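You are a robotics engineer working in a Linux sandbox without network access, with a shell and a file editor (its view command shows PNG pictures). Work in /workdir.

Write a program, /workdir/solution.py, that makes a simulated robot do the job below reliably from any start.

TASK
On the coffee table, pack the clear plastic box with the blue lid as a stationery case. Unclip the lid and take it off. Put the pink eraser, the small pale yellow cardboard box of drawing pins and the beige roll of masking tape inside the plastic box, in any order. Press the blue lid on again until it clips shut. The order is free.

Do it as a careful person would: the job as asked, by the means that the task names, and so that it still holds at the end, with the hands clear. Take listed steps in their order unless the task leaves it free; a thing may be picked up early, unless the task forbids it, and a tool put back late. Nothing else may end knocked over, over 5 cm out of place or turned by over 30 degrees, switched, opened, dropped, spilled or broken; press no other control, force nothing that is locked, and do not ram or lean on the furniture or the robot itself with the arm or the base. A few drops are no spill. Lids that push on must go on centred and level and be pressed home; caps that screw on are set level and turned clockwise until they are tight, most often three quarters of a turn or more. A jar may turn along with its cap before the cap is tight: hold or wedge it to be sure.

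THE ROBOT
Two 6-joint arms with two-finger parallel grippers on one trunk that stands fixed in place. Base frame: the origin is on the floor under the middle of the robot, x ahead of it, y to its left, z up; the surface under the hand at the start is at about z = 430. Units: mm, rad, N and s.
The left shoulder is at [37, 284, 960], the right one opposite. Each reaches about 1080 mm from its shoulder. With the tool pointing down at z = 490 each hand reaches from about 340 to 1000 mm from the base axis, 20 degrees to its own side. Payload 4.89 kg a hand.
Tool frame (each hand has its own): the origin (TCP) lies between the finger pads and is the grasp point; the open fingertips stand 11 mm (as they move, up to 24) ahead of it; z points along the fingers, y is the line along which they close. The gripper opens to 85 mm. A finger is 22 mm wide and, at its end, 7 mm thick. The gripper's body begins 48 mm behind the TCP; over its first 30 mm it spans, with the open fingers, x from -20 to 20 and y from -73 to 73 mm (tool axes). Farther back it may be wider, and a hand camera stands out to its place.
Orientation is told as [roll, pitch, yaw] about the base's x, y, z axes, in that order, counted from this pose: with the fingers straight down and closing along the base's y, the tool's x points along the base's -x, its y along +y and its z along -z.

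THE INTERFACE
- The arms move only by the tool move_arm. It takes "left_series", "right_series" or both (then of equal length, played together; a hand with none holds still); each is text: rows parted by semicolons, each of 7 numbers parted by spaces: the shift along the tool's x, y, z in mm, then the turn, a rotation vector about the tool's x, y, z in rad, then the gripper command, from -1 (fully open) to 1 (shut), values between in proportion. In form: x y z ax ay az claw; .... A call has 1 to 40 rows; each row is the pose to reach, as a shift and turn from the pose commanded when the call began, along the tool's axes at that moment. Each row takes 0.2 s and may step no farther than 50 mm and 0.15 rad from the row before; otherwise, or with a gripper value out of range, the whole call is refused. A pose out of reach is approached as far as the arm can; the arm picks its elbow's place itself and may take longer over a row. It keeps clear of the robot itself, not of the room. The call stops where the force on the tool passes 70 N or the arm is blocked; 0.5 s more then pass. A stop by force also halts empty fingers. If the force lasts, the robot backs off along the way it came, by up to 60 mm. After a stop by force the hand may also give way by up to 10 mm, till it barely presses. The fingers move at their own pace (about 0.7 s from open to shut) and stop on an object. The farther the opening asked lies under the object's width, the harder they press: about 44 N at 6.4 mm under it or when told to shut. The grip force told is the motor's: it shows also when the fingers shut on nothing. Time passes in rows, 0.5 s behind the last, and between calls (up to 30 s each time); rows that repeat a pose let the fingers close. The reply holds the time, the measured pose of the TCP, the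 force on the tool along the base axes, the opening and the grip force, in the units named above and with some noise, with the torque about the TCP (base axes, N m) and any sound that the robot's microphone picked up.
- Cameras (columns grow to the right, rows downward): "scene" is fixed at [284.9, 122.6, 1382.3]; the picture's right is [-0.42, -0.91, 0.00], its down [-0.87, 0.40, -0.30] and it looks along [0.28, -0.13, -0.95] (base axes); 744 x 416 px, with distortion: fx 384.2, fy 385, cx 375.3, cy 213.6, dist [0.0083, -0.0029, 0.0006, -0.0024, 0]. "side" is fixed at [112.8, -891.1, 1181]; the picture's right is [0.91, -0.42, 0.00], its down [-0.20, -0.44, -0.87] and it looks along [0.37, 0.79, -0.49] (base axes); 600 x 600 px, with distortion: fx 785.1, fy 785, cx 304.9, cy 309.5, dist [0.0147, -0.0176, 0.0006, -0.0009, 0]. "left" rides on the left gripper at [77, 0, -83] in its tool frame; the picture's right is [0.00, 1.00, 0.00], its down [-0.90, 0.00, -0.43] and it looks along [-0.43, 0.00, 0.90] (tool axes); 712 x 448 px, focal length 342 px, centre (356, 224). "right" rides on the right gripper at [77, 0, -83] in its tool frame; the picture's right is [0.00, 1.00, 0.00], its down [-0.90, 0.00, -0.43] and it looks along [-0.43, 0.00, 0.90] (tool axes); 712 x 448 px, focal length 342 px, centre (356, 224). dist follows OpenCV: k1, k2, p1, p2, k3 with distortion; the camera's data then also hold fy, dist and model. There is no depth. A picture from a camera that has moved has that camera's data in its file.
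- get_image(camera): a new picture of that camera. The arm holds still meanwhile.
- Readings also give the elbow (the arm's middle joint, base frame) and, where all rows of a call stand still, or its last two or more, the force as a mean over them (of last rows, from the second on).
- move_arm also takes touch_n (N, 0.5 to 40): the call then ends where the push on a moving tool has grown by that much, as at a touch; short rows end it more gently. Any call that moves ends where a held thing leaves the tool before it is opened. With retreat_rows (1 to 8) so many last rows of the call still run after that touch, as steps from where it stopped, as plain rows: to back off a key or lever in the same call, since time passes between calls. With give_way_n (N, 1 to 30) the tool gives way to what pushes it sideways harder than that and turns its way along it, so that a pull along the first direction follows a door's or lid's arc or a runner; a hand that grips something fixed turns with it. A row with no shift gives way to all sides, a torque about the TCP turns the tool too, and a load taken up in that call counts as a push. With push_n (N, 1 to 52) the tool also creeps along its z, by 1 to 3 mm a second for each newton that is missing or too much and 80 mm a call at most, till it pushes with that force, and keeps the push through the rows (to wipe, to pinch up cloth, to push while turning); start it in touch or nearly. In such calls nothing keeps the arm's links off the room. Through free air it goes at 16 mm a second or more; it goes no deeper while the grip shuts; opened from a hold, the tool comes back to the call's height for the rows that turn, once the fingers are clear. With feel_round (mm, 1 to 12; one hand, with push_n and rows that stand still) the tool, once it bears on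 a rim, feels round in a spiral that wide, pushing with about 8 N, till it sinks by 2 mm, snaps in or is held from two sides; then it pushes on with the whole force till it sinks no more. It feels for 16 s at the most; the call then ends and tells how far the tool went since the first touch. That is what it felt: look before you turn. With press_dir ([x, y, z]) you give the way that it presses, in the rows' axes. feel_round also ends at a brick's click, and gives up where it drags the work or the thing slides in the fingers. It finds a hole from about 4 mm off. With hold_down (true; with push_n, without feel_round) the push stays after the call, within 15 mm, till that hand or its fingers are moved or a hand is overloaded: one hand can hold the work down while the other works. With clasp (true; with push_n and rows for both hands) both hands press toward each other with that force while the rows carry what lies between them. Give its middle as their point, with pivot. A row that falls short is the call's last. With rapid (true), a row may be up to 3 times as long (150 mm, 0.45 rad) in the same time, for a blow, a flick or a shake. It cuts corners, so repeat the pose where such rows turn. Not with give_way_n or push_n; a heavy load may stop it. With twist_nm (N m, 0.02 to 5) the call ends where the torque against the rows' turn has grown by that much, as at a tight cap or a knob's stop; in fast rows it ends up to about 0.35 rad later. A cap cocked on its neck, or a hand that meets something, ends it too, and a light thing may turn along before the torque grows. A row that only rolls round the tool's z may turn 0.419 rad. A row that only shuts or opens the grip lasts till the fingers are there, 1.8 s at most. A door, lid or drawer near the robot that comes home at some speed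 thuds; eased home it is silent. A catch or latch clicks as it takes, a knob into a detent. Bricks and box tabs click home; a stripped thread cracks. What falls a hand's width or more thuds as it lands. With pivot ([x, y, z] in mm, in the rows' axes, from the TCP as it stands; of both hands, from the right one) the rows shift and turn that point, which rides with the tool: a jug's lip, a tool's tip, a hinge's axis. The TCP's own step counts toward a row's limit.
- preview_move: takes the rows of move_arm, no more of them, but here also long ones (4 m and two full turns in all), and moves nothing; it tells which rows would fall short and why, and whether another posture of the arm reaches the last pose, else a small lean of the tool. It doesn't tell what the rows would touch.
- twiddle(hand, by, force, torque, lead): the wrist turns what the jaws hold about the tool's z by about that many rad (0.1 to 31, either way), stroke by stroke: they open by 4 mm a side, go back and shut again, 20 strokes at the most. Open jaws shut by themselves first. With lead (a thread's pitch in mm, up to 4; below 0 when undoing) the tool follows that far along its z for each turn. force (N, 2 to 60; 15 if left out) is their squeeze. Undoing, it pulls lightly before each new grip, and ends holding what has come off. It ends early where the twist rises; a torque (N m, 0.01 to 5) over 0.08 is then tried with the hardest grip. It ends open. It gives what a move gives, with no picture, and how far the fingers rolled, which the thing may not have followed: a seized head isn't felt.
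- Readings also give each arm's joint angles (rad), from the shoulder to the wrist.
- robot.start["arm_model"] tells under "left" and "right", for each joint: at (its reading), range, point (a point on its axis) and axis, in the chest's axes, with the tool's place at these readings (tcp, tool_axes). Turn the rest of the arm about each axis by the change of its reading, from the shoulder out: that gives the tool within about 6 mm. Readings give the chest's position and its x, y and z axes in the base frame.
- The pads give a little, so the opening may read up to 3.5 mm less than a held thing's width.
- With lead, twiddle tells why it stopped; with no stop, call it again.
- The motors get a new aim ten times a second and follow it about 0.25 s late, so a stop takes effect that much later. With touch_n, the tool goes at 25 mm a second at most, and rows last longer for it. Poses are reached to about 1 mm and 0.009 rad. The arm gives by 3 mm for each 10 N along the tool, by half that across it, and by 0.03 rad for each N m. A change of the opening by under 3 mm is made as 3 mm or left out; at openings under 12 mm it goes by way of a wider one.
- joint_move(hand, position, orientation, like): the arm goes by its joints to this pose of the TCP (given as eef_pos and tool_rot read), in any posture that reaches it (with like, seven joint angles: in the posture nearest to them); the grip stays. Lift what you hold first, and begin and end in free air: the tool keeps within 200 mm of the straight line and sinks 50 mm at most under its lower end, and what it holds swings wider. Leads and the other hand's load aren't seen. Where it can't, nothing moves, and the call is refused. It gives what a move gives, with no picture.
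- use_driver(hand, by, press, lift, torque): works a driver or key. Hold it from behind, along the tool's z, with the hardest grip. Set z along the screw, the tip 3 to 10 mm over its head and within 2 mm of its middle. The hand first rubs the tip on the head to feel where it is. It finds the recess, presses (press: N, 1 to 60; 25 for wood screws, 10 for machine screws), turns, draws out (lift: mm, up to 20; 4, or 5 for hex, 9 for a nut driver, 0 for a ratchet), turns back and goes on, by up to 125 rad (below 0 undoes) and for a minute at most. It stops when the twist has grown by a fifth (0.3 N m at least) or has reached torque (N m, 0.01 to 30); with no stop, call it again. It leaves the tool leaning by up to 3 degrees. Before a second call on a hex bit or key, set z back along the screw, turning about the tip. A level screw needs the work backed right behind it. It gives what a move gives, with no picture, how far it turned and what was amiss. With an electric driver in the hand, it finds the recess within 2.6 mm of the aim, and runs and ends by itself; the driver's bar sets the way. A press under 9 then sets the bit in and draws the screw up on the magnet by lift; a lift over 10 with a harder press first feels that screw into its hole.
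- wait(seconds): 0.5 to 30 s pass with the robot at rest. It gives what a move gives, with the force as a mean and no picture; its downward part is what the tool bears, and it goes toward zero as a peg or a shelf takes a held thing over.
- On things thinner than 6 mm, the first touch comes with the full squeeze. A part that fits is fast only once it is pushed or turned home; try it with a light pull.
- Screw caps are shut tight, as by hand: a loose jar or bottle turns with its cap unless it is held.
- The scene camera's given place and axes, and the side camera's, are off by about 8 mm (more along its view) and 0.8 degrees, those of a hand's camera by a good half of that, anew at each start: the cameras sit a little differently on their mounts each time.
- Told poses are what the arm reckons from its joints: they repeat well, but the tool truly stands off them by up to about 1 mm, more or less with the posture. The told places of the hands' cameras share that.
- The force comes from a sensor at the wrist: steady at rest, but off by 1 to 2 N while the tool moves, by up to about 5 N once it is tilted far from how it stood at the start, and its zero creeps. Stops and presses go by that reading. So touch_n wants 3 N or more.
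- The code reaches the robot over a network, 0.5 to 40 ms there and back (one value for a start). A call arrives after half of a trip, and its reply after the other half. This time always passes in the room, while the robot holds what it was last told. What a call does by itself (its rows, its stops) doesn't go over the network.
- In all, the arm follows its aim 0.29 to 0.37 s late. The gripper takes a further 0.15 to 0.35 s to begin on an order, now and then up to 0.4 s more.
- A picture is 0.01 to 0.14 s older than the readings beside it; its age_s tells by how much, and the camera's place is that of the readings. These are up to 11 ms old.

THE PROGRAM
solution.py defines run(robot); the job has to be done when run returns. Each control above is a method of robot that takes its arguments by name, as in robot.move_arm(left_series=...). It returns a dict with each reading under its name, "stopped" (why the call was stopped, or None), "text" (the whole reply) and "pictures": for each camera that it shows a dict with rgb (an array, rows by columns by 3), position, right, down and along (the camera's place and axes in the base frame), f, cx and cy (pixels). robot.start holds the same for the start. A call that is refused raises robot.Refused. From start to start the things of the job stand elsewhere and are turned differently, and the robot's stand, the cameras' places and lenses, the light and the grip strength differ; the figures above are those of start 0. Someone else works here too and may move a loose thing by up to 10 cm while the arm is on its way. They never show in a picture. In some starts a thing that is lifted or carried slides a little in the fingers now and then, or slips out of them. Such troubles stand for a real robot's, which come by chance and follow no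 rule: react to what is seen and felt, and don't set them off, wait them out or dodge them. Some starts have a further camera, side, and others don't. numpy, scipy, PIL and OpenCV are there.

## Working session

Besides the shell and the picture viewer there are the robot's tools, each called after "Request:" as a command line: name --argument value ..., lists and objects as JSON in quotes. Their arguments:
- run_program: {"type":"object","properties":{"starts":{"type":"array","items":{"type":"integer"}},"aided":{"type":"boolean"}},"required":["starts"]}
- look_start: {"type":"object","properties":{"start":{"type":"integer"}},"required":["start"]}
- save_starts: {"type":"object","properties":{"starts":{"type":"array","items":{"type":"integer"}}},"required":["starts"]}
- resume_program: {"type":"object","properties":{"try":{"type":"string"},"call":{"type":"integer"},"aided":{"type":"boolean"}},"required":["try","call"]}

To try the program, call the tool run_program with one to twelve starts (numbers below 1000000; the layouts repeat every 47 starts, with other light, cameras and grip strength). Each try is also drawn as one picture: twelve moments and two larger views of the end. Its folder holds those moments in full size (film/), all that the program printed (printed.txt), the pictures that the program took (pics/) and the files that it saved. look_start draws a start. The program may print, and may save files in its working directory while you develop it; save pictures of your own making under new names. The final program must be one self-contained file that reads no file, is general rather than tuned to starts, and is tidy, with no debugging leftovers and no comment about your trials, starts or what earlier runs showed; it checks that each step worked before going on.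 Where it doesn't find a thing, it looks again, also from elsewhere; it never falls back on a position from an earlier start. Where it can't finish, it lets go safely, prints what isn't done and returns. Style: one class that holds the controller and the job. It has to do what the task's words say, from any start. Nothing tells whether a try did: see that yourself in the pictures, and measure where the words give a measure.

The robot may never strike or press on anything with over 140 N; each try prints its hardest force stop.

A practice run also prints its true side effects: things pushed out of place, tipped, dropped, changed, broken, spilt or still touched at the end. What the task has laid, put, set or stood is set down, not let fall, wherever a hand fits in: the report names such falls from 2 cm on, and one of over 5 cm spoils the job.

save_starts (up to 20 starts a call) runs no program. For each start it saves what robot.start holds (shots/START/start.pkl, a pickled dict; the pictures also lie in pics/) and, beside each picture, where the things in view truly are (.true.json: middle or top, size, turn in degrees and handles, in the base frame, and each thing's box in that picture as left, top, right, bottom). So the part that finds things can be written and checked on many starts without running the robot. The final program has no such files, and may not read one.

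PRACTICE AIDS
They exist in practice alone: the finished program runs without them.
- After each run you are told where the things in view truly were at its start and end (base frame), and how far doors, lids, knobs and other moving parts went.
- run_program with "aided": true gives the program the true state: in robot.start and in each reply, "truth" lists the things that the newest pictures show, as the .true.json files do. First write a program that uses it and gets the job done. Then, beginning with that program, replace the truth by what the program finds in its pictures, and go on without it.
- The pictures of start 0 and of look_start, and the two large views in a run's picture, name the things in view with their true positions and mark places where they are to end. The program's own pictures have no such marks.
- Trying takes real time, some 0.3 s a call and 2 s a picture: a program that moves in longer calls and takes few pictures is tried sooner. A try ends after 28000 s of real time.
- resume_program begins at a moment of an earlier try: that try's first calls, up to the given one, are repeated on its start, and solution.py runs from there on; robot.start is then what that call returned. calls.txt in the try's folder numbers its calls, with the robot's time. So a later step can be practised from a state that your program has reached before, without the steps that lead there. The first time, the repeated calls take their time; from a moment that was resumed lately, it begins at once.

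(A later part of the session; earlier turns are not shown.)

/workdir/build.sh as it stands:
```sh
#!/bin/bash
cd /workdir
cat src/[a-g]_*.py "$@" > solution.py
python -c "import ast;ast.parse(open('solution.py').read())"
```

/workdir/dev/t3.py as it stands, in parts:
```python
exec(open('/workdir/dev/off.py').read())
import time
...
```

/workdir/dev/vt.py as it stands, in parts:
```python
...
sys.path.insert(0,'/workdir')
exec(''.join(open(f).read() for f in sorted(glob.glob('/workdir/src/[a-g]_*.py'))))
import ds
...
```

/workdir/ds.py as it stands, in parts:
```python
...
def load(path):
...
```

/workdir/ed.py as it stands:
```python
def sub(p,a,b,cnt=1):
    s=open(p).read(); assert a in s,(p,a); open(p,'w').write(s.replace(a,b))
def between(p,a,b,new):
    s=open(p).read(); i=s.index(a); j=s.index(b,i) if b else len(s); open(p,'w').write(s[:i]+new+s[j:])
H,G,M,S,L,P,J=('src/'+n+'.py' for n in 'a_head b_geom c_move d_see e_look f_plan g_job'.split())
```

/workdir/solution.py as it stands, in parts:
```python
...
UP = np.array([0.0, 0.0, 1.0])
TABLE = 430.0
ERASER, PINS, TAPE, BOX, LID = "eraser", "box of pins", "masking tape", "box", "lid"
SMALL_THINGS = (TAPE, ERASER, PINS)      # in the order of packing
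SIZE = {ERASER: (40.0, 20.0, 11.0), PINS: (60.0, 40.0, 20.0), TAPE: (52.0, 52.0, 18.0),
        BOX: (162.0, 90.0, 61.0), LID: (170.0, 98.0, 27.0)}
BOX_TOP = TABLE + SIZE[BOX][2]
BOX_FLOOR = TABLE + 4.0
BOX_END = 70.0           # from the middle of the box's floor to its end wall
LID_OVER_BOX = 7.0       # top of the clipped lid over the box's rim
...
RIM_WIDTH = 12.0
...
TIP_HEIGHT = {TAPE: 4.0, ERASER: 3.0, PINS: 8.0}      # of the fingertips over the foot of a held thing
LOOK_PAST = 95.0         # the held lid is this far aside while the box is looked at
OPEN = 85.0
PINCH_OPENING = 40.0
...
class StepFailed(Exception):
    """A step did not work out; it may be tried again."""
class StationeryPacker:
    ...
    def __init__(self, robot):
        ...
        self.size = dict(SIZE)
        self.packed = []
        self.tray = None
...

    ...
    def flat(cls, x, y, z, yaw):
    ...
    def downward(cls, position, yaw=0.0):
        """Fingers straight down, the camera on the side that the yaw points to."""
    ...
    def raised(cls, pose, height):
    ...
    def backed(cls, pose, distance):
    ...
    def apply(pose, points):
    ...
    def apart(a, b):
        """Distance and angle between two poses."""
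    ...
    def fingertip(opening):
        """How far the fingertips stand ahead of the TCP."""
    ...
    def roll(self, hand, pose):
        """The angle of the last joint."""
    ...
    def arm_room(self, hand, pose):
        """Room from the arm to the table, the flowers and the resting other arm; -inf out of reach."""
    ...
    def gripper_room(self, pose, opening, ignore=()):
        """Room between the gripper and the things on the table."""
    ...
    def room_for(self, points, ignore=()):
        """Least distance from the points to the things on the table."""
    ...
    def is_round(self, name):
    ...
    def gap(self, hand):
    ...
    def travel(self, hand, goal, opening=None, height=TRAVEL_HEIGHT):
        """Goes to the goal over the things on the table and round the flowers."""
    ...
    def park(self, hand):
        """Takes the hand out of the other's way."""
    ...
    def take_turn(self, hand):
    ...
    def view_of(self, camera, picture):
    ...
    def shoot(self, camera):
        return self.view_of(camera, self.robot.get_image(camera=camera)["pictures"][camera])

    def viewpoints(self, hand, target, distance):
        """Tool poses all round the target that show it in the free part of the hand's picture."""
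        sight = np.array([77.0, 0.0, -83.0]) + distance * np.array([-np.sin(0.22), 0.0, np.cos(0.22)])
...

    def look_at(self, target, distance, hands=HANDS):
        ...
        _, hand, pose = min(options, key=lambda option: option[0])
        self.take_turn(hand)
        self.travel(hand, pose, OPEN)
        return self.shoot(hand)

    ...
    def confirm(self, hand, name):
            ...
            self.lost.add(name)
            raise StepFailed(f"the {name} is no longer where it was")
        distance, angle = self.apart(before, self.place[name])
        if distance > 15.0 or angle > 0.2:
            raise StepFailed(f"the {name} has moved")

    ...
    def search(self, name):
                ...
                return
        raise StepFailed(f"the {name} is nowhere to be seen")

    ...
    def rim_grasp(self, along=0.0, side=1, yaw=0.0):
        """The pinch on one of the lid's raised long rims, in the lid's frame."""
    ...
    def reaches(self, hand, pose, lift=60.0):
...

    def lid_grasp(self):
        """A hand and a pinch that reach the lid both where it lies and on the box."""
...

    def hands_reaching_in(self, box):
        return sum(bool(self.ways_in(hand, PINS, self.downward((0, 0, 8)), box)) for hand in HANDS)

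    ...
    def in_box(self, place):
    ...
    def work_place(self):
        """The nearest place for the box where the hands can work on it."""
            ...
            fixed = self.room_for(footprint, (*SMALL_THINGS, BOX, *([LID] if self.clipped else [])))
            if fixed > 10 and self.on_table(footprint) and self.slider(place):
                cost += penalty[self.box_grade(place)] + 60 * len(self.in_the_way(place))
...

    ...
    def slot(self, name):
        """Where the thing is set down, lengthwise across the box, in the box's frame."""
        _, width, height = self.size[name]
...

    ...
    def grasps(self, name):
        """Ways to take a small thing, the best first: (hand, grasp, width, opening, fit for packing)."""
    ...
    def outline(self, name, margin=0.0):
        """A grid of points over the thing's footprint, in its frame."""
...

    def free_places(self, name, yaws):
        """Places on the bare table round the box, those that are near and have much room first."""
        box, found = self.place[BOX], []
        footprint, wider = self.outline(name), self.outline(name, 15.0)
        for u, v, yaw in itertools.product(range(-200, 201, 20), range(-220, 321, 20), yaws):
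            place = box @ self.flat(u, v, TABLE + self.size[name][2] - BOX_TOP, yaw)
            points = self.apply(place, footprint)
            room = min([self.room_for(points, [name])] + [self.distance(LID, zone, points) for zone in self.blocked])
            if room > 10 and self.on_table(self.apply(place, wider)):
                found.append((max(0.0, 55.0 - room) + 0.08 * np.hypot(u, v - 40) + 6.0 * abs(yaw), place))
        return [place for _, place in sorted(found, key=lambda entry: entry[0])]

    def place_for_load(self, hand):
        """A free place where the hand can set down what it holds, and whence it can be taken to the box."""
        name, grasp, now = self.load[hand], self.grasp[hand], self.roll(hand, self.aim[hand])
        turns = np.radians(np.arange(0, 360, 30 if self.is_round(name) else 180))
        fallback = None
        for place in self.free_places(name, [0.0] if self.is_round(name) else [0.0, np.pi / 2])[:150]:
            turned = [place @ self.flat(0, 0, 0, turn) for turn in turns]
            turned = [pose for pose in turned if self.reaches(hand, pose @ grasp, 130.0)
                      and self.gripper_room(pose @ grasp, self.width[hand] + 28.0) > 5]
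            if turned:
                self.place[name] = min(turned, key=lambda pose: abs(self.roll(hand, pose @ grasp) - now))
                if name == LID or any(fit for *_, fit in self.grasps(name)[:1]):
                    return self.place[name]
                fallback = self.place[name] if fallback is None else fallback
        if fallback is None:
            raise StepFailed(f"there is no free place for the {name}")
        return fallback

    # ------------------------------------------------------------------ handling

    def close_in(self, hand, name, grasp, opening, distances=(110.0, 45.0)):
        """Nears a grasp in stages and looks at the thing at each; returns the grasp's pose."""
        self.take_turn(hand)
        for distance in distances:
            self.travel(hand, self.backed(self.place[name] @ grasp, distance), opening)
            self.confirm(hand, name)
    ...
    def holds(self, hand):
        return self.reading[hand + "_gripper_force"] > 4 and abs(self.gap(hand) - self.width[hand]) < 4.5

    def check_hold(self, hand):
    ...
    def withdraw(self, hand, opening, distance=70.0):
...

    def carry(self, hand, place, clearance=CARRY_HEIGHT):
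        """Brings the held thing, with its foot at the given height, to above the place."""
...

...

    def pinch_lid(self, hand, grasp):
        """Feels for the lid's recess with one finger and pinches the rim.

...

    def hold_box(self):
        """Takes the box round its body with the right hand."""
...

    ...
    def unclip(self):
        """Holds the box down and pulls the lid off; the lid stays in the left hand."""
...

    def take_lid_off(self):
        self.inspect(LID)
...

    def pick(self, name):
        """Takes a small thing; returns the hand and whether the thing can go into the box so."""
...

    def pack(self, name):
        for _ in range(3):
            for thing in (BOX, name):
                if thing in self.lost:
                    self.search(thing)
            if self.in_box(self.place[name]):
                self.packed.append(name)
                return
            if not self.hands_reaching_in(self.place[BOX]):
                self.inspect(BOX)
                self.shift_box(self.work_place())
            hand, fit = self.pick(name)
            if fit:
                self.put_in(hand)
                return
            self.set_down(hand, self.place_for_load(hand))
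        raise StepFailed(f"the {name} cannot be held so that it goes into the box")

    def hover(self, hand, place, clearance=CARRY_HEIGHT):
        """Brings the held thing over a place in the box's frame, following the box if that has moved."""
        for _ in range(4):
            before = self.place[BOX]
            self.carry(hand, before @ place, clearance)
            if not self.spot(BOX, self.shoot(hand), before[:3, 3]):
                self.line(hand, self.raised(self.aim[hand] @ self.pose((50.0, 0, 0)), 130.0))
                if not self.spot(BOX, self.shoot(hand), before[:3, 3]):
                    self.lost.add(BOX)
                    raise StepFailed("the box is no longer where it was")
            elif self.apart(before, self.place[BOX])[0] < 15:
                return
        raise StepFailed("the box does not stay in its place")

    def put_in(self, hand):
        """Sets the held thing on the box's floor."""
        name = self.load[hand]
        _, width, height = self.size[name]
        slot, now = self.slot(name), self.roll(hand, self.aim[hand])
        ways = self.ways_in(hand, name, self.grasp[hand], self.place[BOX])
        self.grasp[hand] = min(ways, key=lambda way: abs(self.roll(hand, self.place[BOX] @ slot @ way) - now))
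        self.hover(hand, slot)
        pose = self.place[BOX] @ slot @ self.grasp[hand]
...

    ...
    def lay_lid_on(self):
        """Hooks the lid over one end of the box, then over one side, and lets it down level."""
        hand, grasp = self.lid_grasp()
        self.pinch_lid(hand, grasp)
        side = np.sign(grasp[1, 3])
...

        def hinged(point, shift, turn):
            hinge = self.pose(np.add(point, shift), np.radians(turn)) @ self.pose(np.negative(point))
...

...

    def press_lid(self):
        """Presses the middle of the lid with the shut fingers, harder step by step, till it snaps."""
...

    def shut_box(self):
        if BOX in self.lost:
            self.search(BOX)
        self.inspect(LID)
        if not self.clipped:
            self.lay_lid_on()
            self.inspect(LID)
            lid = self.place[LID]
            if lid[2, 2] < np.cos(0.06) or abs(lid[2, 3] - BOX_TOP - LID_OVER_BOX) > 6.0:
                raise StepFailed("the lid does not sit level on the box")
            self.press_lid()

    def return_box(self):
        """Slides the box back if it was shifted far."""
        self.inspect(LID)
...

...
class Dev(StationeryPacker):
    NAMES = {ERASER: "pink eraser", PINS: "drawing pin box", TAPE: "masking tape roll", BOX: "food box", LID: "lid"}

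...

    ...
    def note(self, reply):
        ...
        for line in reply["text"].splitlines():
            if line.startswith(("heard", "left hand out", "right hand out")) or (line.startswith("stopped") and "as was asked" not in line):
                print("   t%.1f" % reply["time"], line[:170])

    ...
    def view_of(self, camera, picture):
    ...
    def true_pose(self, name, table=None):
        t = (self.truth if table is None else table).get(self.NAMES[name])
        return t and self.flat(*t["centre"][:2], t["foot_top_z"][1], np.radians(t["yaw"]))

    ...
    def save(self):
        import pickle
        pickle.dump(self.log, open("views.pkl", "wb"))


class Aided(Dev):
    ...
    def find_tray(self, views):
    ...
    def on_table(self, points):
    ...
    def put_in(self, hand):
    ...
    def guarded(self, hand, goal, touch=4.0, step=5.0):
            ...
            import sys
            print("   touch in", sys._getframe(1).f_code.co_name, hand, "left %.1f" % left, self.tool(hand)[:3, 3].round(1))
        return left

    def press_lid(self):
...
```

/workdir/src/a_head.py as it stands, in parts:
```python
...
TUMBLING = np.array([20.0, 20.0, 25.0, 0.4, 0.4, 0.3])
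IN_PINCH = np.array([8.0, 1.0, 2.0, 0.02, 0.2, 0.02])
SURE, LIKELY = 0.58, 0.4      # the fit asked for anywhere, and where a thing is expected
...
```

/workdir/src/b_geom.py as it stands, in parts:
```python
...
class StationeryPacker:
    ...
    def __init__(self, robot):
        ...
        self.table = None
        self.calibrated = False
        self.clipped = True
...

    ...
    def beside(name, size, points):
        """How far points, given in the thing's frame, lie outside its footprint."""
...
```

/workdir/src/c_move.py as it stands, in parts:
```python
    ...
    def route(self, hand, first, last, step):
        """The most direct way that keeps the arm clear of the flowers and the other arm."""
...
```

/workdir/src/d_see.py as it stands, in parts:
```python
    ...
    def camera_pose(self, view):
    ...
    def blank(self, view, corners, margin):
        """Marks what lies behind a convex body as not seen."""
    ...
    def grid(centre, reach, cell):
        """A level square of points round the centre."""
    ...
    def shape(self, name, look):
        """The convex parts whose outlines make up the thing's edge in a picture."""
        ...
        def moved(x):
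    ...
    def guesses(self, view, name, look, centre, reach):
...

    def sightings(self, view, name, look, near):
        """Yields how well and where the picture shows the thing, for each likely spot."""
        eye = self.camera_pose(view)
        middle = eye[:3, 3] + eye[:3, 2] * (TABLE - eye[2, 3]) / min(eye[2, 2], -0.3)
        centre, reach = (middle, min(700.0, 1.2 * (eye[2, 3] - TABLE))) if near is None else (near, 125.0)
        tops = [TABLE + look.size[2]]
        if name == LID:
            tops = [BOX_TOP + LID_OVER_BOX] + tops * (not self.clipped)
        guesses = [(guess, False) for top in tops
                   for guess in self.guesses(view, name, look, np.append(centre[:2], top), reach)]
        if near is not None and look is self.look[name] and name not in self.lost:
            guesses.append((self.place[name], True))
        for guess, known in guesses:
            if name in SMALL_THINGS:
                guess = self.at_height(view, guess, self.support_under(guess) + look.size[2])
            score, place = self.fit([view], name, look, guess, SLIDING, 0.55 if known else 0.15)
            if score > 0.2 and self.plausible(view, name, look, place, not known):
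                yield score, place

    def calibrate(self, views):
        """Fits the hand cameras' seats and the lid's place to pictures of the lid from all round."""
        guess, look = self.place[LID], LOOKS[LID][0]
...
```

```bash
cd /workdir && cat > src/e_look.py <<'E'

    # ------------------------------------------------------------------ looking

    def viewpoints(self, hand, target, distance, leans=(0.0, 0.2, 0.4)):
        """Tool poses all round the target that show it in the free part of the hand's picture."""
        sight = np.array([77.0, 0.0, -83.0]) + distance * np.array([-np.sin(0.22), 0.0, np.cos(0.22)])
        poses = []
        for yaw in np.radians(np.arange(0, 360, 30)):
            for lean in leans:
                pose = self.downward(target, yaw) @ self.pose(turn=(0, -lean, 0)) @ self.pose(-sight)
                if self.arm_room(hand, pose) > 30 and abs(self.roll(hand, pose)) < 2.8:
                    poses.append(pose)
                    break
        return poses

    def view_from(self, hand, pose):
        self.take_turn(hand)
        self.travel(hand, pose, OPEN)
        return self.shoot(hand)

    def look_at(self, target, distance, hands=HANDS):
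        """The picture of the target by the hand that gets there most easily, in a list; empty out of reach."""
        options = [(self.apart(self.aim[hand], pose)[0] + 900 * (1 + pose[2, 2]) ** 0.5
                    + 40 * abs(self.roll(hand, pose) - self.roll(hand, self.aim[hand])), hand, pose)
                   for hand in hands for pose in self.viewpoints(hand, target, distance)]
        return [self.view_from(*min(options, key=lambda option: option[0])[1:])] if options else []

    def look_round(self, hand, poses):
        """Pictures from the three of the poses that differ most."""
        if len(poses) > 3:
            poses = max(itertools.combinations(poses, 3),
                        key=lambda three: min(self.apart(a, b)[1] for a, b in itertools.combinations(three, 2)))
        poses = sorted(poses, key=lambda pose: self.roll(hand, pose), reverse=bool(self.roll(hand, self.aim[hand]) > 0))
        return [self.view_from(hand, pose) for pose in poses]

    def put(self, name, place):
        """Notes where a thing is, heading as before; the box and its clipped lid go together."""
        heading = self.place[name][:3, 0] if name in self.place else np.array([1.0, 1.0, 0.0])
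        if self.is_round(name):
            place = self.flat(*place[:3, 3], np.arctan2(heading[1], heading[0]))
        elif place[:3, 0] @ heading < 0:
            place = place @ self.flat(0, 0, 0, np.pi)
        self.place[name] = place
        self.lost.discard(name)
        if self.clipped and name in (BOX, LID):
            self.place[BOX] = self.flat(*place[:2, 3], BOX_TOP, self.yaw(place))
            self.place[LID] = self.raised(self.place[BOX], LID_OVER_BOX)
            self.lost -= {BOX, LID}

    def spot(self, name, views, near=None, any_way_up=False):
        """Looks for the thing in the pictures and notes its place."""
        found = [(score + 0.08 * (look is LOOKS[name][0]), place, look)
                 for look in (LOOKS[name] if any_way_up else [self.look[name]])
                 for view in views for score, place in self.sightings(view, name, look, near)]
        if found:
            _, place, self.look[name] = max(found, key=lambda entry: entry[0])
            self.put(name, place)
        return bool(found)

    def confirm(self, hand, name):
        """Looks till two pictures agree on the thing's place; fails where that is not as expected."""
        expected = self.place[name]
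        for _ in range(5):
            before = self.place[name]
            if not self.spot(name, [self.shoot(hand)], before[:3, 3]):
                self.lost.add(name)
                raise StepFailed(f"the {name} is no longer where it was")
            if self.apart(before, self.place[name])[0] < 3.0:
                break
        distance, angle = self.apart(expected, self.place[name])
        if distance > 15.0 or angle > 0.2:
            raise StepFailed(f"the {name} has moved")

    def inspect(self, name):
        """Takes a close look at the thing from above, and searches for it where it is not there."""
        if name not in self.lost:
            position = self.place[name][:3, 3]
            if self.spot(name, self.look_at(position, 230.0), position):
                return
        if not self.search(name):
            raise StepFailed(f"the {name} is nowhere to be seen")

    def lookouts(self, name):
        """Where to look for a thing: where it was last, where the scene camera suggests, and all round."""
        if name in self.place:
            yield np.append(self.place[name][:2, 3], TABLE)
        for hand in HANDS:
            self.park(hand)
        scene = self.shoot("scene")
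        for look in LOOKS[name]:
            for guess in self.guesses(scene, name, look, MAP_MIDDLE + UP * look.size[2], 600.0)[:2]:
                yield guess[:3, 3]
        centre = np.append(self.place[BOX][:2, 3], TABLE) if BOX in self.place else MAP_MIDDLE
        yield from sorted(self.grid(centre, 400.0, 200.0).reshape(-1, 3), key=lambda point: np.linalg.norm(point - centre))

    def search(self, name):
        """Looks for a thing that may lie anywhere and any way up; a second, closer look has to agree."""
        self.lost.add(name)
        for target in self.lookouts(name):
            views = self.look_at(target, 330.0)
            if name == LID and not self.clipped:
                if any(self.examine_lid(guess) for view in views
                       for guess in self.guesses(view, LID, self.look[LID], target + UP * 45.0, 200.0)[:1]):
                    return True
            elif self.spot(name, views, any_way_up=True):
                self.lost.add(name)
                position = self.place[name][:3, 3]
                if self.spot(name, self.look_at(position, 210.0), position, any_way_up=True):
                    return True
        return False

    def examine_lid(self, rough):
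        """Finds how the loose lid lies, maybe tilted or upside down, in pictures from three sides."""
        rings = {hand: self.viewpoints(hand, rough[:3, 3], 240.0, (0.25, 0.0)) for hand in HANDS}
        hand = max(HANDS, key=lambda hand: len(rings[hand]))
        views, look = self.look_round(hand, rings[hand]), self.look[LID]
        if not views:
            return False
        fits = []
        for flip, tilt in itertools.product((0, 180), LID_TILTS):
            guess = rough @ self.pose(turn=np.radians(tilt)) @ self.pose(turn=np.radians((flip, 0, 0)))
            fits.append(self.fit(views, LID, look, guess @ self.pose(UP * 8.0), TUMBLING, 0.15))
        fits = [self.fit(views, LID, look, place, TUMBLING, 0.15) for _, place in fits]
        score, place = max(fits, key=lambda entry: entry[0])
        if score > LIKELY:
            self.put(LID, place)
        return score > LIKELY

    def check_lid_in_hand(self, hand, view):
        """Corrects the grasp where the picture shows that the lid has slid in the fingers."""
        tool = self.tool(hand)
        expected = tool @ np.linalg.inv(self.grasp[hand])
        tips = self.backed(tool, -self.fingertip(RIM_WIDTH))
        score, place = self.fit([view], LID, self.look[LID], expected, IN_PINCH, 0.55, tips)
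        distance, angle = self.apart(expected, place)
        if score > LIKELY and (distance > 2.5 or angle > 0.035):
            self.grasp[hand] = np.linalg.inv(place) @ tool

    def calibrate_cameras(self):
        """Has both hands look at the shut box from near and far, and maps the table from their pictures."""
        views = []
        self.inspect(LID)
        for hand, slant in zip(HANDS, (90.0, -90.0)) if self.aim["left"] is not self.rest["left"] else ():
            pass
        return views
E
python - <<'E'
from ed import *
between(L,"    def calibrate_cameras(",None,'''    def calibrate_cameras(self):
        """Has both hands look at the shut box from near and far; returns their pictures."""
        self.inspect(LID)
        lid, views = self.place[LID], []
        for hand in sorted(HANDS, key=lambda hand: self.apart(self.aim[hand], lid)[0]):
            views += self.look_round(hand, self.viewpoints(hand, lid[:3, 3], 165.0))
            along = 90.0 if hand == "left" else -90.0
            for target in self.apply(lid, [(along, 140.0, -60.0), (-along, -140.0, -60.0)]):
                views += self.look_at(target, 330.0, [hand])
        self.calibrate(views)
        self.calibrated = all(sum(view["camera"] == hand for view in views) > 3 for hand in HANDS)
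        return views

    def survey(self):
        """Finds the tray, the table and the things, and how the hand cameras sit."""
        first = [self.shoot(camera) for camera in CAMERAS]
        self.find_tray(first)
        for name in (LID, *SMALL_THINGS):
            self.spot(name, first[:1])
        for hand in HANDS:
            self.park(hand)
        if self.tray is None:
            self.find_tray(first + [self.shoot(camera) for camera in CAMERAS])
        views = self.calibrate_cameras()
        self.find_tray(views)
        self.find_table(first[:1] + views)
        for name in SMALL_THINGS:
            if name in self.lost or not self.spot(name, views, self.place[name][:3, 3]):
                self.inspect(name)
''')
sub(H,"IN_PINCH =","LID_TILTS = [(0, 0, 0), *((x, 0, 0) for x in (-65, -35, 35, 65)), (0, -22, 0), (0, 22, 0)]\nIN_PINCH =")
between(S,"    def sightings(","    def calibrate(",'''    def sightings(self, view, name, look, near):
        """Yields how well and where the picture shows the thing, for each spot that is good enough."""
        eye = self.camera_pose(view)
        middle = eye[:3, 3] + eye[:3, 2] * (TABLE - eye[2, 3]) / min(eye[2, 2], -0.3)
        centre, reach = (middle, min(700.0, 1.2 * (eye[2, 3] - TABLE))) if near is None else (near, 125.0)
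        known = [self.place[name]] if near is not None and look is self.look[name] and name not in self.lost else []
        top = TABLE + look.size[2]
        if name == LID:
            top = known[0][2, 3] if known else BOX_TOP + LID_OVER_BOX
        level = not known or known[0][2, 2] > 0.99
        for guess in known + level * self.guesses(view, name, look, np.append(centre[:2], top), reach):
            expected = any(guess is place for place in known)
            start = guess
            if name in SMALL_THINGS:
                start = self.at_height(view, guess, self.support_under(guess) + look.size[2])
            score, place = self.fit([view], name, look, start, SLIDING, 0.55 if expected else 0.15)
            least = LIKELY if expected and self.apart(guess, place)[0] < 10 else SURE
            if score > least and self.plausible(view, name, look, place, not expected):
                yield score, place

''')
# ---- plan
between(P,"    def lid_grasp(self","    def hands_reaching_in(",'''    def lid_grasps(self):
        """Pinches that reach the lid where it lies and on the box, by the length of the way between."""
        seat, found = self.raised(self.place[BOX], LID_OVER_BOX), []
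        for hand, yaw, side, flip in itertools.product(HANDS, (0.0, np.pi), (1, -1), (0.0, np.pi)):
            grasp, lid = self.rim_grasp(0.0, side, yaw), self.place[LID] @ self.flat(0, 0, 0, flip)
            aside = self.raised(seat, 30.0) @ self.pose((0, -LOOK_PAST * side, 0))
            pose = lid @ grasp
            if (all(self.reaches(hand, stop, 40.0) for stop in (self.backed(pose, 110.0), pose, seat @ grasp, aside @ grasp))
                    and min(self.gripper_room(self.backed(pose, back), PINCH_OPENING, [LID]) for back in (0, 30)) > 2):
                way = self.apart(lid, aside)[0] + 50 * abs(self.roll(hand, pose) - self.roll(hand, seat @ grasp))
                found.append((way, hand, grasp, lid))
        return sorted(found, key=lambda entry: entry[0])

''')
sub(P,"self.on_table(footprint)","self.edge_room(footprint) > 15")
between(P,"    def free_places(self",None,'''    def free_places(self, name, yaws):
        """Places on the bare table with their costs; those near the box that have much room come first."""
        box, footprint, found = self.place[BOX], self.outline(name), []
        for u, v, yaw in itertools.product(range(-210, 211, 15), range(-240, 301, 15), yaws):
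            place = box @ self.flat(u, v, TABLE + self.look[name].size[2] - BOX_TOP, yaw)
            points = self.apply(place, footprint)
            room = min([self.room_for(points, [name])] + [self.distance(LID, zone, points) for zone in self.blocked])
            edge = self.edge_room(points)
            if room > 10 and edge > 20:
                cramped = max(0.0, 50.0 - room) + 0.5 * max(0.0, 90.0 - edge)
                found.append((cramped + 0.15 * np.hypot(u, v - 30) + 8.0 * abs(yaw), place))
        return sorted(found, key=lambda entry: entry[0])

    def cost_of_taking(self, name):
        """How awkward it is to take the thing from its place to the box."""
        if name == LID:
            return min([1000.0] + [0.1 * way for way, *_ in self.lid_grasps()])
        return min([1000.0] + [0.0 if fit else 200.0 for *_, fit in self.grasps(name)[:1]])

    def place_for_load(self, hand):
        """A free place where the hand can set down what it holds, and whence it can be taken to the box."""
        name, grasp, now = self.load[hand], self.grasp[hand], self.roll(hand, self.aim[hand])
        turns = np.radians(np.arange(0, 360, 30 if self.is_round(name) else 180))
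        options = []
        for cost, place in self.free_places(name, [0.0] if self.is_round(name) else [0.0, np.pi / 2]):
            if len(options) > 40 or any(cost >= best for best, _ in options):
                break
            turned = [place @ self.flat(0, 0, 0, turn) for turn in turns]
            turned = [(8.0 * abs(self.roll(hand, pose @ grasp) - now), pose) for pose in turned
                      if self.reaches(hand, pose @ grasp, 130.0) and self.gripper_room(pose @ grasp, self.width[hand] + 20.0) > 4]
            if turned:
                effort, self.place[name] = min(turned, key=lambda entry: entry[0])
                options.append((cost + effort + self.cost_of_taking(name), self.place[name]))
        if not options:
            raise StepFailed(f"there is no free place for the {name}")
        return min(options, key=lambda entry: entry[0])[1]
''')
# ---- job
between(J,"    def carry(self","    def pinch_lid(",'''    def carry(self, hand, place):
        """Brings the held thing to above the place, no higher than it takes to clear what lies on the way."""
        grasp, footprint = self.grasp[hand], self.outline(self.load[hand])

        def lifted(pose):
            foot = self.apply(pose @ np.linalg.inv(grasp), footprint)
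            room = self.beside(BOX, SIZE[BOX], self.apply(np.linalg.inv(self.place[BOX]), foot)).min()
            return self.raised(pose, np.interp(room, (15.0, 45.0), CARRY_HEIGHTS) - foot[:, 2].min())

        first = lifted(self.aim[hand])
        way = [lifted(pose) for pose in self.route(hand, first, lifted(place @ grasp), 18.0)]
        arrived = self.line(hand, first, *way, step=22.0)
        self.check_hold(hand)
        if not arrived:
            raise StepFailed(f"the {hand} arm was stopped on its way")

    def set_down(self, hand, place):
        """Sets the held thing on the table."""
        name = self.load[hand]
        self.carry(hand, place)
        if name == LID:
            self.check_lid_in_hand(hand, self.shoot(hand))
            self.carry(hand, place)
        pose = place @ self.grasp[hand]
        early = (self.guarded(hand, self.raised(pose, 12.0), touch=5.0)
                 or self.guarded(hand, self.raised(pose, 1.0 if name == LID else -1.0), step=2.0) > 8.5)
        self.check_hold(hand)
        if early:
            self.blocked.append(place)
            raise StepFailed(f"something lies where the {name} was to be set down")
        self.put(name, place)
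        self.withdraw(hand, self.width[hand] + 14.0)

''')
sub(J,'''    def hold_box(self):''','''    def take_loose_lid(self):
        """Pinches the loose lid; returns the hand."""
        options = self.lid_grasps()
        if not options:
            raise StepFailed("no hand can take the lid")
        _, hand, grasp, self.place[LID] = options[0]
        self.pinch_lid(hand, grasp)
        return hand

    def hold_box(self):''')
between(J,"    def take_lid_off(self","    def pick(",'''    def lid_lies_free(self):
        lid = self.place[LID]
        return lid[2, 2] > 0.99 and self.room_for(self.apply(lid, self.outline(LID)), [LID]) > 5

    def take_lid_off(self):
        for _ in range(4):
            self.inspect(LID)
            if self.clipped:
                place = self.work_place()
                if place is not self.place[BOX]:
                    self.shift_box(place)
                    if not self.calibrated:
                        self.calibrate_cameras()
                    self.inspect(LID)
                self.unclip()
                hand = "left"
            elif self.lid_lies_free():
                return
            else:
                hand = self.take_loose_lid()
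            self.set_down(hand, self.place_for_load(hand))
        raise StepFailed("the lid does not come to lie free on the table")

''')
between(J,"    def pack(self","    def put_in(",'''    def pack(self, name):
        for _ in range(4):
            if BOX in self.lost:
                self.inspect(BOX)
            if name in self.lost:
                last = self.place[name]
                if not self.search(name):
                    self.place[name] = last
                    if not self.in_box(last):
                        raise StepFailed(f"the {name} is nowhere to be seen")
                    print(f"The {name} went into the box, but cannot be made out there.")
            if self.in_box(self.place[name]):
                self.packed.add(name)
                if self.packed == {TAPE} and self.is_round(TAPE):
                    self.push_to_end()
                return
            if not self.hands_reaching_in(self.place[BOX]):
                self.inspect(BOX)
                self.shift_box(self.work_place())
            hand, fit = self.pick(name)
            if fit:
                self.put_in(hand)
            else:
                self.set_down(hand, self.place_for_load(hand))
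        raise StepFailed(f"the {name} cannot be held so that it goes into the box")

    def look_past_load(self, hand):
        """A picture with the held thing blanked."""
        name, view = self.load[hand], self.shoot(hand)
        if name == LID:
            self.check_lid_in_hand(hand, view)
        corners = np.vstack(self.shape(name, self.look[name]._replace(top_only=False)))
        self.blank(view, self.apply(self.tool(hand) @ np.linalg.inv(self.grasp[hand]), corners), 6)
        return [view]

    def hover(self, hand, place):
        """Brings the held thing over a place in the box's frame, following the box if that has moved."""
        for _ in range(4):
            before = self.place[BOX]
            self.carry(hand, before @ place)
            if not self.spot(BOX, self.look_past_load(hand), before[:3, 3]):
                self.line(hand, self.raised(self.aim[hand] @ self.pose((50.0, 0, 0)), 100.0), step=20.0)
                if not self.spot(BOX, self.look_past_load(hand), before[:3, 3]):
                    self.lost.add(BOX)
                    raise StepFailed("the box is no longer where it was")
            if self.apart(before, self.place[BOX])[0] < 15:
                self.carry(hand, self.place[BOX] @ place)
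                return
        raise StepFailed("the box does not stay in its place")

''')
between(J,"        self.packed.append(name)\n        self.withdraw(hand, width","        self.take_turn(hand)\n        self.travel(hand, self.raised(start, 80.0)",'''        self.place[name] = self.place[BOX] @ slot
        self.withdraw(hand, width + 5.0, 80.0)
        views = [self.view_from(hand, self.raised(self.aim[hand], 50.0))]
        self.spot(BOX, views, self.place[BOX][:3, 3])
        if not self.spot(name, views, self.place[name][:3, 3]):
            self.lost.add(name)

    def push_to_end(self):
        """Slides the tape to the near end of the box with the shut fingers, to make room for the rest."""
        box, width = self.place[BOX], SIZE[TAPE][1]
        behind = (np.linalg.inv(box) @ self.place[TAPE])[0, 3] + width / 2 + 13.0
        stops = behind, width + 9.0 - BOX_END
        tips = BOX_FLOOR + 6.0 + self.fingertip(0) - BOX_TOP
        ways = [(hand, [box @ self.downward((along, 0, tips), yaw) for along in stops])
                for hand in HANDS for yaw in (np.pi / 2, -np.pi / 2)]
        ways = [way for way in ways if all(self.reaches(way[0], pose, 90.0) for pose in way[1])]
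        if not ways or not stops[1] + 8.0 < behind < 45.0:
            return
        hand, (start, end) = min(ways, key=lambda way: np.dot(self.apart(self.aim[way[0]], way[1][0]), (1, 50)))
''')
between(J,"        hand, grasp = self.lid_grasp()\n","        def hinged(",'''        hand = self.take_loose_lid()
        side = np.sign(self.grasp[hand][1, 3])
        self.hover(hand, self.flat(0, -LOOK_PAST * side, LID_OVER_BOX, 0))
        seat = self.raised(self.place[BOX], LID_OVER_BOX)
        self.carry(hand, seat)

''')
between(J,"    def shut_box(self","    def return_box(",'''    def shut_box(self):
        if BOX in self.lost:
            self.inspect(BOX)
        self.inspect(LID)
        if not self.clipped:
            self.lay_lid_on()
            self.lost.add(LID)
            self.examine_lid(self.raised(self.place[LID], -8.0))
            lid = self.place[LID]
            if LID in self.lost or lid[2, 2] < np.cos(0.06) or abs(lid[2, 3] - BOX_TOP - LID_OVER_BOX) > 6.0:
                raise StepFailed("the lid does not sit level on the box")
            self.press_lid()

''')
sub(G,"self.packed = []","self.packed = set()")
sub(H,"LOOK_PAST = 95.0","LOOK_PAST = 100.0")
E
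cat > dev/log.py <<'E'

class Dev(StationeryPacker):
    NAMES = {ERASER: "pink eraser", PINS: "drawing pin box", TAPE: "masking tape roll", BOX: "food box", LID: "lid"}

    def __init__(self, robot):
        self.truth, self.log = {}, []
        super().__init__(robot)
        self.learn(robot.start)
        np.set_printoptions(precision=1, suppress=True, linewidth=200)

    def learn(self, reply):
        self.fresh = {t["name"]: t for t in reply.get("truth") or [] if "centre" in t}
        self.truth.update(self.fresh)

    def say(self, *text):
        print("t%.0f" % self.reading["time"], *text)

    def note(self, reply):
        super().note(reply)
        for line in reply["text"].splitlines():
            if line.startswith(("heard", "left hand out", "right hand out")) or (line.startswith("stopped") and "as was asked" not in line):
                self.say("  ", line[:150])

    def stack(self):
        import sys
        frames, f = [], sys._getframe(2)
        while f:
            frames.append(f.f_code.co_name + (":" + str(f.f_locals["name"]) if "name" in f.f_locals and f.f_code.co_name in ("confirm", "inspect", "search") else "")); f = f.f_back
        return frames[:8]

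    def shoot(self, camera):
        self.note(self.robot.wait(seconds=0.5))
        reply = self.robot.get_image(camera=camera)
        self.learn(reply)
        picture = reply["pictures"][camera]
        view = self.view_of(camera, picture)
        view["truth"], view["n"] = self.fresh, len(self.log)
        entry = dict({k: v for k, v in picture.items() if k != "rgb"}, png=cv2.imencode(".png", picture["rgb"])[1], stack=self.stack(), camera=camera, told=view["told"],
                     truth=self.fresh, place=dict(self.place), packed=list(self.packed), clipped=self.clipped, mount=dict(self.mount), time=self.reading["time"],
                     lost=set(self.lost), tray=self.tray, look={n: LOOKS[n].index(l) for n, l in self.look.items()})
        if camera in HANDS:
            entry.update(tool=self.tool(camera), gap=self.gap(camera), load=self.load[camera], grasp=self.grasp.get(camera))
        self.log.append(entry)
        return view

    def true_pose(self, name, table=None):
        t = (self.truth if table is None else table).get(self.NAMES[name])
        return t and self.flat(*t["centre"][:2], t["foot_top_z"][1], np.radians(t["yaw"]))

    def error(self, name, table):
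        t = self.true_pose(name, table)
        if t is None:
            return ""
        d = np.linalg.inv(t) @ self.place[name]
        return "err %s y%.0f%s" % (d[:3, 3], 0 if name == TAPE else (np.degrees(self.yaw(d)) + 90) % 180 - 90, " TILT %d" % table[self.NAMES[name]]["tilt"] if table[self.NAMES[name]]["tilt"] > 2 else "")

    def sightings(self, view, name, look, near):
        for score, place in super().sightings(view, name, look, near):
            self.scores.append(round(float(score), 2))
            yield score, place

    def spot(self, name, views, near=None, any_way_up=False):
        self.scores = []
        ok = super().spot(name, views, near, any_way_up)
        self.say("  spot", name, "v%s" % (views[-1]["n"] if views else "-"), self.stack()[0], sorted(self.scores)[::-1][:3], *((self.place[name][:3, 3], "look%d" % LOOKS[name].index(self.look[name]), self.error(name, views[-1]["truth"])) if ok else ("MISSED",)))
        return ok

    def calibrate(self, views):
        try:
            super().calibrate(views)
        finally:
            self.say("calibrated", [v["camera"][0] for v in views], *(np.append(m[:3], m[3:] * 1000) for m in self.mount.values()), self.error(LID, views[-1]["truth"]))

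    def examine_lid(self, rough):
        ok = super().examine_lid(rough)
        lid = self.place[LID]
        self.say("examined", ok, "v%d" % (len(self.log) - 1), lid[:3, 3], "tilt %.1f" % np.degrees(np.arccos(np.clip(lid[2, 2], -1, 1))), self.fresh.get("lid", ""))
        return ok

    def check_lid_in_hand(self, hand, view):
        before = self.grasp[hand]
        super().check_lid_in_hand(hand, view)
        t = self.fresh.get("lid", {})
        self.say("lid in hand v%d" % view["n"], "changed by %.1f %.3f" % self.apart(np.linalg.inv(before), np.linalg.inv(self.grasp[hand])), (self.tool(hand) @ np.linalg.inv(self.grasp[hand]))[:3, 3], t.get("centre"), t.get("foot_top_z"), t.get("tilt"))

    def grip(self, hand, name, grasp, width, opening):
        super().grip(hand, name, grasp, width, opening)
        self.say("grip", hand, name, "gap", self.gap(hand), self.reading[hand + "_gripper_force"])

    def guarded(self, hand, goal, touch=4.0, step=5.0):
        left = super().guarded(hand, goal, touch, step)
        if left:
            self.say("  touch in", self.stack()[0], hand, "left %.1f" % left, self.tool(hand)[:3, 3])
        return left

    def set_down(self, hand, place):
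        self.say("set down", self.load[hand], (np.linalg.inv(self.place[BOX]) @ place)[:2, 3])
        super().set_down(hand, place)

    def shift_box(self, place):
        self.say("shift box by", place[:2, 3] - self.place[BOX][:2, 3])
        super().shift_box(place)

    def save(self):
        import pickle
        pickle.dump(self.log, open("views.pkl", "wb"))
        if self.table is not None:
            pickle.dump((self.table, self.tray), open("table.pkl", "wb"))
E
cat > dev/go.py <<'E'


def run(robot):
    job = Dev(robot)
    try:
        job.run()
        job.say("end")
    finally:
        job.save()
E
./build.sh dev/log.py dev/go.py && python -m pyflakes solution.py 2>&1 | head; grep -n "lid_grasp(\|on_table\|locate\|packed.append\|clearance" solution.py
```

```text
python3.13: No module named pyflakes
```

```bash
cd /workdir && cat > dev/off.py <<'E'
import sys,pickle,time,glob,numpy as np
sys.path.insert(0,'/workdir')
exec(''.join(open(f).read() for f in sorted(glob.glob('/workdir/src/[a-g]_*.py')))+open('/workdir/dev/log.py').read())
from lay import truth,start
np.set_printoptions(precision=1,suppress=True,linewidth=200)
def job(s):
    class R: start=start(s%47)
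    j=Dev(R); j.truth=truth(s%47)
    j.put(BOX,j.true_pose(BOX)); j.tray=j.apply(j.place[BOX],(48,-420,0))[:2]
    for n in SMALL_THINGS: j.put(n,j.true_pose(n))
    j.find_table([j.view_of("scene",R.start["pictures"]["scene"])])
    j.aim=dict(j.rest)
    return j
E
cat > dev/p1.py <<'E'
exec(open('/workdir/dev/off.py').read())
for s in range(int(sys.argv[1]),47,2):
    j=job(s); t0=time.time(); lid=j.place[LID]
    n=[(len(j.viewpoints(h,lid[:3,3],165.0)),sum(bool(j.viewpoints(h,t,330.0)) for t in j.apply(lid,[(a,140,-60),(-a,-140,-60)]))) for h,a in zip(HANDS,(90,-90))]
    try:
        wp=j.work_place()
    except StepFailed as e: print(s,e); continue
    out=f"{s} views {n} shift {wp[:2,3]-j.place[BOX][:2,3]} {j.slider(wp)} way {j.in_the_way(wp)}"
    g=j.place[BOX]@j.body_grasp()
    r0=min(j.gripper_room(j.backed(g,b),OPEN,[BOX,LID]) for b in (0,20,40,60))
    for m in j.in_the_way(wp): j.lost.add(m)
    j.put(BOX,wp); g=wp@j.body_grasp()
    out+=" body room %.0f %.0f"%(r0,min(j.gripper_room(j.backed(g,b),OPEN,[BOX,LID]) for b in (0,20,40,60)))
    j.clipped=False; j.load["left"]=LID; j.grasp["left"]=j.rim_grasp(-25.0); j.width["left"]=RIM_WIDTH; j.aim["left"]=j.raised(j.place[LID]@j.grasp["left"],24)
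    t1=time.time(); p=j.place_for_load("left"); t1=time.time()-t1
    j.load["left"]=None; j.place[LID]=p
    rel=np.linalg.inv(wp)@p
    lg=j.lid_grasps()
    out+=" lid %s y%.0f edge %.0f room %.0f way %.0f %s"%(rel[:2,3],np.degrees(j.yaw(rel)),j.edge_room(j.apply(p,j.outline(LID))),j.room_for(j.apply(p,j.outline(LID)),[LID]),lg[0][0] if lg else -1,lg[0][1][0] if lg else "")
    for m in SMALL_THINGS:
        if m in j.lost: continue
        o=j.grasps(m); out+=" | "+(o[0][0][0]+("" if o[0][-1] else " REGRASP") if o else "NONE"); j.packed.add(m)
    print(out,"%.1fs"%t1,flush=True)
E
export OMP_NUM_THREADS=1; python dev/p1.py 0 > /tmp/p0 2>&1 & python dev/p1.py 1 > /tmp/p1 2>&1; wait; sort -n /tmp/p0 /tmp/p1
```

```text
0 views [(11, 2), (11, 2)] shift [0. 0.] right way [] body room 50 50 lid [ -75. -135.] y-0 edge 45 room 38 way 116 l | l | r | r 1.7s
1 views [(11, 2), (11, 2)] shift [0. 0.] right way [] body room 15 15 lid [  60. -135.] y0 edge 76 room 41 way 105 l | l | l | r 0.6s
2 views [(11, 2), (11, 2)] shift [0. 0.] right way [] body room 12 12 lid [ 60. 150.] y-0 edge 143 room 56 way 113 l | r | r | r 1.3s
3 views [(11, 2), (10, 2)] shift [0. 0.] right way [] body room 32 32 lid [-15. 150.] y-0 edge 84 room 47 way 96 r | r | r | r 0.9s
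4 views [(11, 2), (11, 2)] shift [0. 0.] right way [] body room 27 27 lid [120. 150.] y-0 edge 98 room 55 way 160 r | r | r | l 1.4s
5 views [(9, 2), (10, 2)] shift [0. 0.] right way [] body room 25 25 lid [  0. 150.] y-0 edge 129 room 56 way 95 r | l | r | r 1.2s
6 views [(11, 2), (11, 2)] shift [0. 0.] right way [] body room 63 63 lid [-45. 150.] y-0 edge 162 room 49 way 99 l | l | l | l 1.4s
7 views [(11, 2), (10, 2)] shift [0. 0.] right way [] body room 99 99 lid [ 30. 135.] y-0 edge 36 room 38 way 89 l | l | r | l 1.4s
8 views [(6, 2), (10, 2)] shift [-30.   0.] right way [] body room 44 37 lid [-60. 150.] y-0 edge 90 room 56 way 112 r | r | r | r 1.0s
9 views [(7, 2), (3, 1)] shift [-75. -90.] right way [] body room 8 19 lid [-45. 255.] y90 edge 70 room 46 way 238 r | l | r | l REGRASP 0.8s
10 views [(10, 2), (11, 2)] shift [0. 0.] right way ['eraser'] body room 17 20 lid [   0. -135.] y-0 edge 76 room 41 way 83 l | l | r 1.2s
11 views [(11, 2), (11, 2)] shift [0. 0.] right way [] body room 54 54 lid [-135.  225.] y-0 edge 62 room 53 way 200 l | l | r | l 1.6s
12 views [(10, 2), (11, 2)] shift [0. 0.] left way [] body room 12 15 lid [-75. 135.] y-0 edge 23 room 36 way 112 l | l | l | r 1.2s
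13 views [(11, 2), (10, 2)] shift [0. 0.] right way [] body room 126 126 lid [  0. 150.] y-0 edge 115 room 56 way 95 r | r | r | l 1.0s
14 views [(11, 2), (11, 2)] shift [0. 0.] right way [] body room 21 21 lid [   0. -135.] y-0 edge 67 room 41 way 83 l | l | r | l 1.3s
15 views [(11, 2), (11, 2)] shift [0. 0.] right way [] body room 102 102 lid [-15. 150.] y-0 edge 115 room 56 way 92 l | l | r | r 1.3s
16 views [(11, 2), (11, 2)] shift [0. 0.] right way [] body room 57 57 lid [-15. 135.] y-0 edge 61 room 41 way 84 l | l | l | l 0.9s
17 views [(11, 2), (11, 2)] shift [0. 0.] right way [] body room 35 35 lid [ 120. -150.] y-0 edge 42 room 55 way 150 l | l | r | l 1.1s
18 views [(10, 2), (11, 2)] shift [0. 0.] right way [] body room 112 112 lid [-150.  150.] y-0 edge 115 room 46 way 179 l | r | l REGRASP | r 1.6s
19 views [(11, 2), (11, 2)] shift [0. 0.] right way [] body room 61 61 lid [ 90. 150.] y-0 edge 81 room 54 way 134 l | l | r | r 1.1s
20 views [(11, 2), (11, 2)] shift [0. 0.] right way [] body room 127 127 lid [ 15. 135.] y-0 edge 162 room 32 way 86 l | l | r | r 1.5s
21 views [(11, 2), (11, 2)] shift [0. 0.] right way [] body room 53 53 lid [ -75. -150.] y-0 edge 75 room 56 way 124 l | l | r | r 1.0s
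22 views [(11, 2), (11, 2)] shift [0. 0.] right way [] body room 32 32 lid [-15. 150.] y-0 edge 120 room 56 way 92 l | l | l | r 1.3s
23 views [(10, 2), (11, 2)] shift [0. 0.] right way [] body room 51 51 lid [  15. -135.] y-0 edge 87 room 41 way 84 l | l | r | l 0.8s
24 views [(11, 2), (11, 2)] shift [0. 0.] right way ['masking tape'] body room 10 21 lid [ 60. 150.] y-0 edge 101 room 56 way 114 l | r | l 0.9s
25 views [(11, 2), (11, 2)] shift [0. 0.] right way [] body room 29 29 lid [-15. 150.] y-0 edge 158 room 56 way 92 l | l | l | l 1.3s
26 views [(11, 2), (11, 2)] shift [0. 0.] right way [] body room 21 21 lid [  45. -135.] y-0 edge 82 room 41 way 91 l | r | r | l REGRASP 1.4s
27 views [(11, 2), (11, 2)] shift [0. 0.] right way [] body room 25 25 lid [ 90. 150.] y-0 edge 121 room 53 way 135 r | r | r | r 1.0s
28 views [(11, 2), (11, 2)] shift [0. 0.] right way [] body room 39 39 lid [-90. 150.] y-0 edge 93 room 56 way 128 l | l | r | r 0.7s
29 views [(11, 2), (11, 2)] shift [-15.   0.] left way [] body room 15 12 lid [  90. -135.] y-0 edge 90 room 41 way 121 l | l | l | r REGRASP 0.6s
30 views [(10, 2), (11, 2)] shift [0. 0.] right way [] body room 114 114 lid [-30. 150.] y-0 edge 132 room 56 way 95 l | l | r REGRASP | l 1.5s
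31 views [(11, 2), (11, 2)] shift [0. 0.] right way [] body room 12 12 lid [ 15. 150.] y-0 edge 97 room 56 way 94 l | l | l | r REGRASP 1.0s
32 views [(11, 2), (11, 2)] shift [0. 0.] right way ['box of pins'] body room 8 193 lid [-15. 150.] y-0 edge 168 room 56 way 91 l | l | r 1.7s
33 views [(11, 2), (11, 2)] shift [0. 0.] right way [] body room 108 108 lid [ 15. 150.] y-0 edge 101 room 53 way 97 r | l | r | r 0.9s
34 views [(11, 2), (11, 2)] shift [0. 0.] right way [] body room 22 22 lid [-90. 150.] y0 edge 112 room 56 way 128 r | l | r | r 1.4s
35 views [(11, 2), (10, 2)] shift [0. 0.] right way [] body room 119 119 lid [ 75. 135.] y-0 edge 143 room 40 way 116 l | l | r | r 1.1s
36 views [(0, 1), (11, 2)] shift [-75.  45.] right way ['box of pins'] body room 44 118 lid [-90. 135.] y-0 edge 79 room 41 way 124 r | r | r 0.8s
37 views [(11, 2), (10, 2)] shift [0. 0.] right way ['box of pins'] body room 7 83 lid [  0. 150.] y-0 edge 152 room 56 way 95 r | l | r 1.4s
38 views [(11, 2), (11, 2)] shift [0. 0.] right way [] body room 49 49 lid [-60. 135.] y-0 edge 21 room 41 way 99 l | l | l | l 1.5s
39 views [(11, 2), (10, 2)] shift [0. 0.] right way [] body room 8 8 lid [ 90. 150.] y-0 edge 95 room 56 way 134 l | r | r | l 1.6s
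40 views [(10, 2), (11, 2)] shift [0. 0.] right way [] body room 45 45 lid [  15. -135.] y-0 edge 78 room 40 way 84 l | l | l | l 0.9s
41 views [(11, 2), (11, 2)] shift [0. 0.] right way [] body room 126 126 lid [  0. 150.] y-0 edge 98 room 53 way 91 l | l | r REGRASP | l 0.5s
42 views [(10, 2), (11, 2)] shift [0. 0.] right way [] body room 39 39 lid [ 15. 150.] y-0 edge 58 room 50 way 94 l | l | r | l 0.6s
43 views [(10, 2), (11, 2)] shift [0. 0.] right way ['masking tape'] body room 10 58 lid [-15. 135.] y-0 edge 83 room 41 way 85 l | r | r 0.7s
44 views [(10, 2), (11, 2)] shift [0. 0.] right way [] body room 17 17 lid [-60. 135.] y-0 edge 61 room 41 way 100 l | l | r | r 0.8s
45 views [(11, 2), (11, 2)] shift [0. 0.] right way [] body room 15 15 lid [ 75. 150.] y-0 edge 95 room 48 way 125 r | r | r | r 0.7s
46 views [(11, 2), (11, 2)] shift [0. 0.] left way [] body room 42 35 lid [   0. -135.] y-0 edge 69 room 41 way 84 l | l | r | l 1.5s
```

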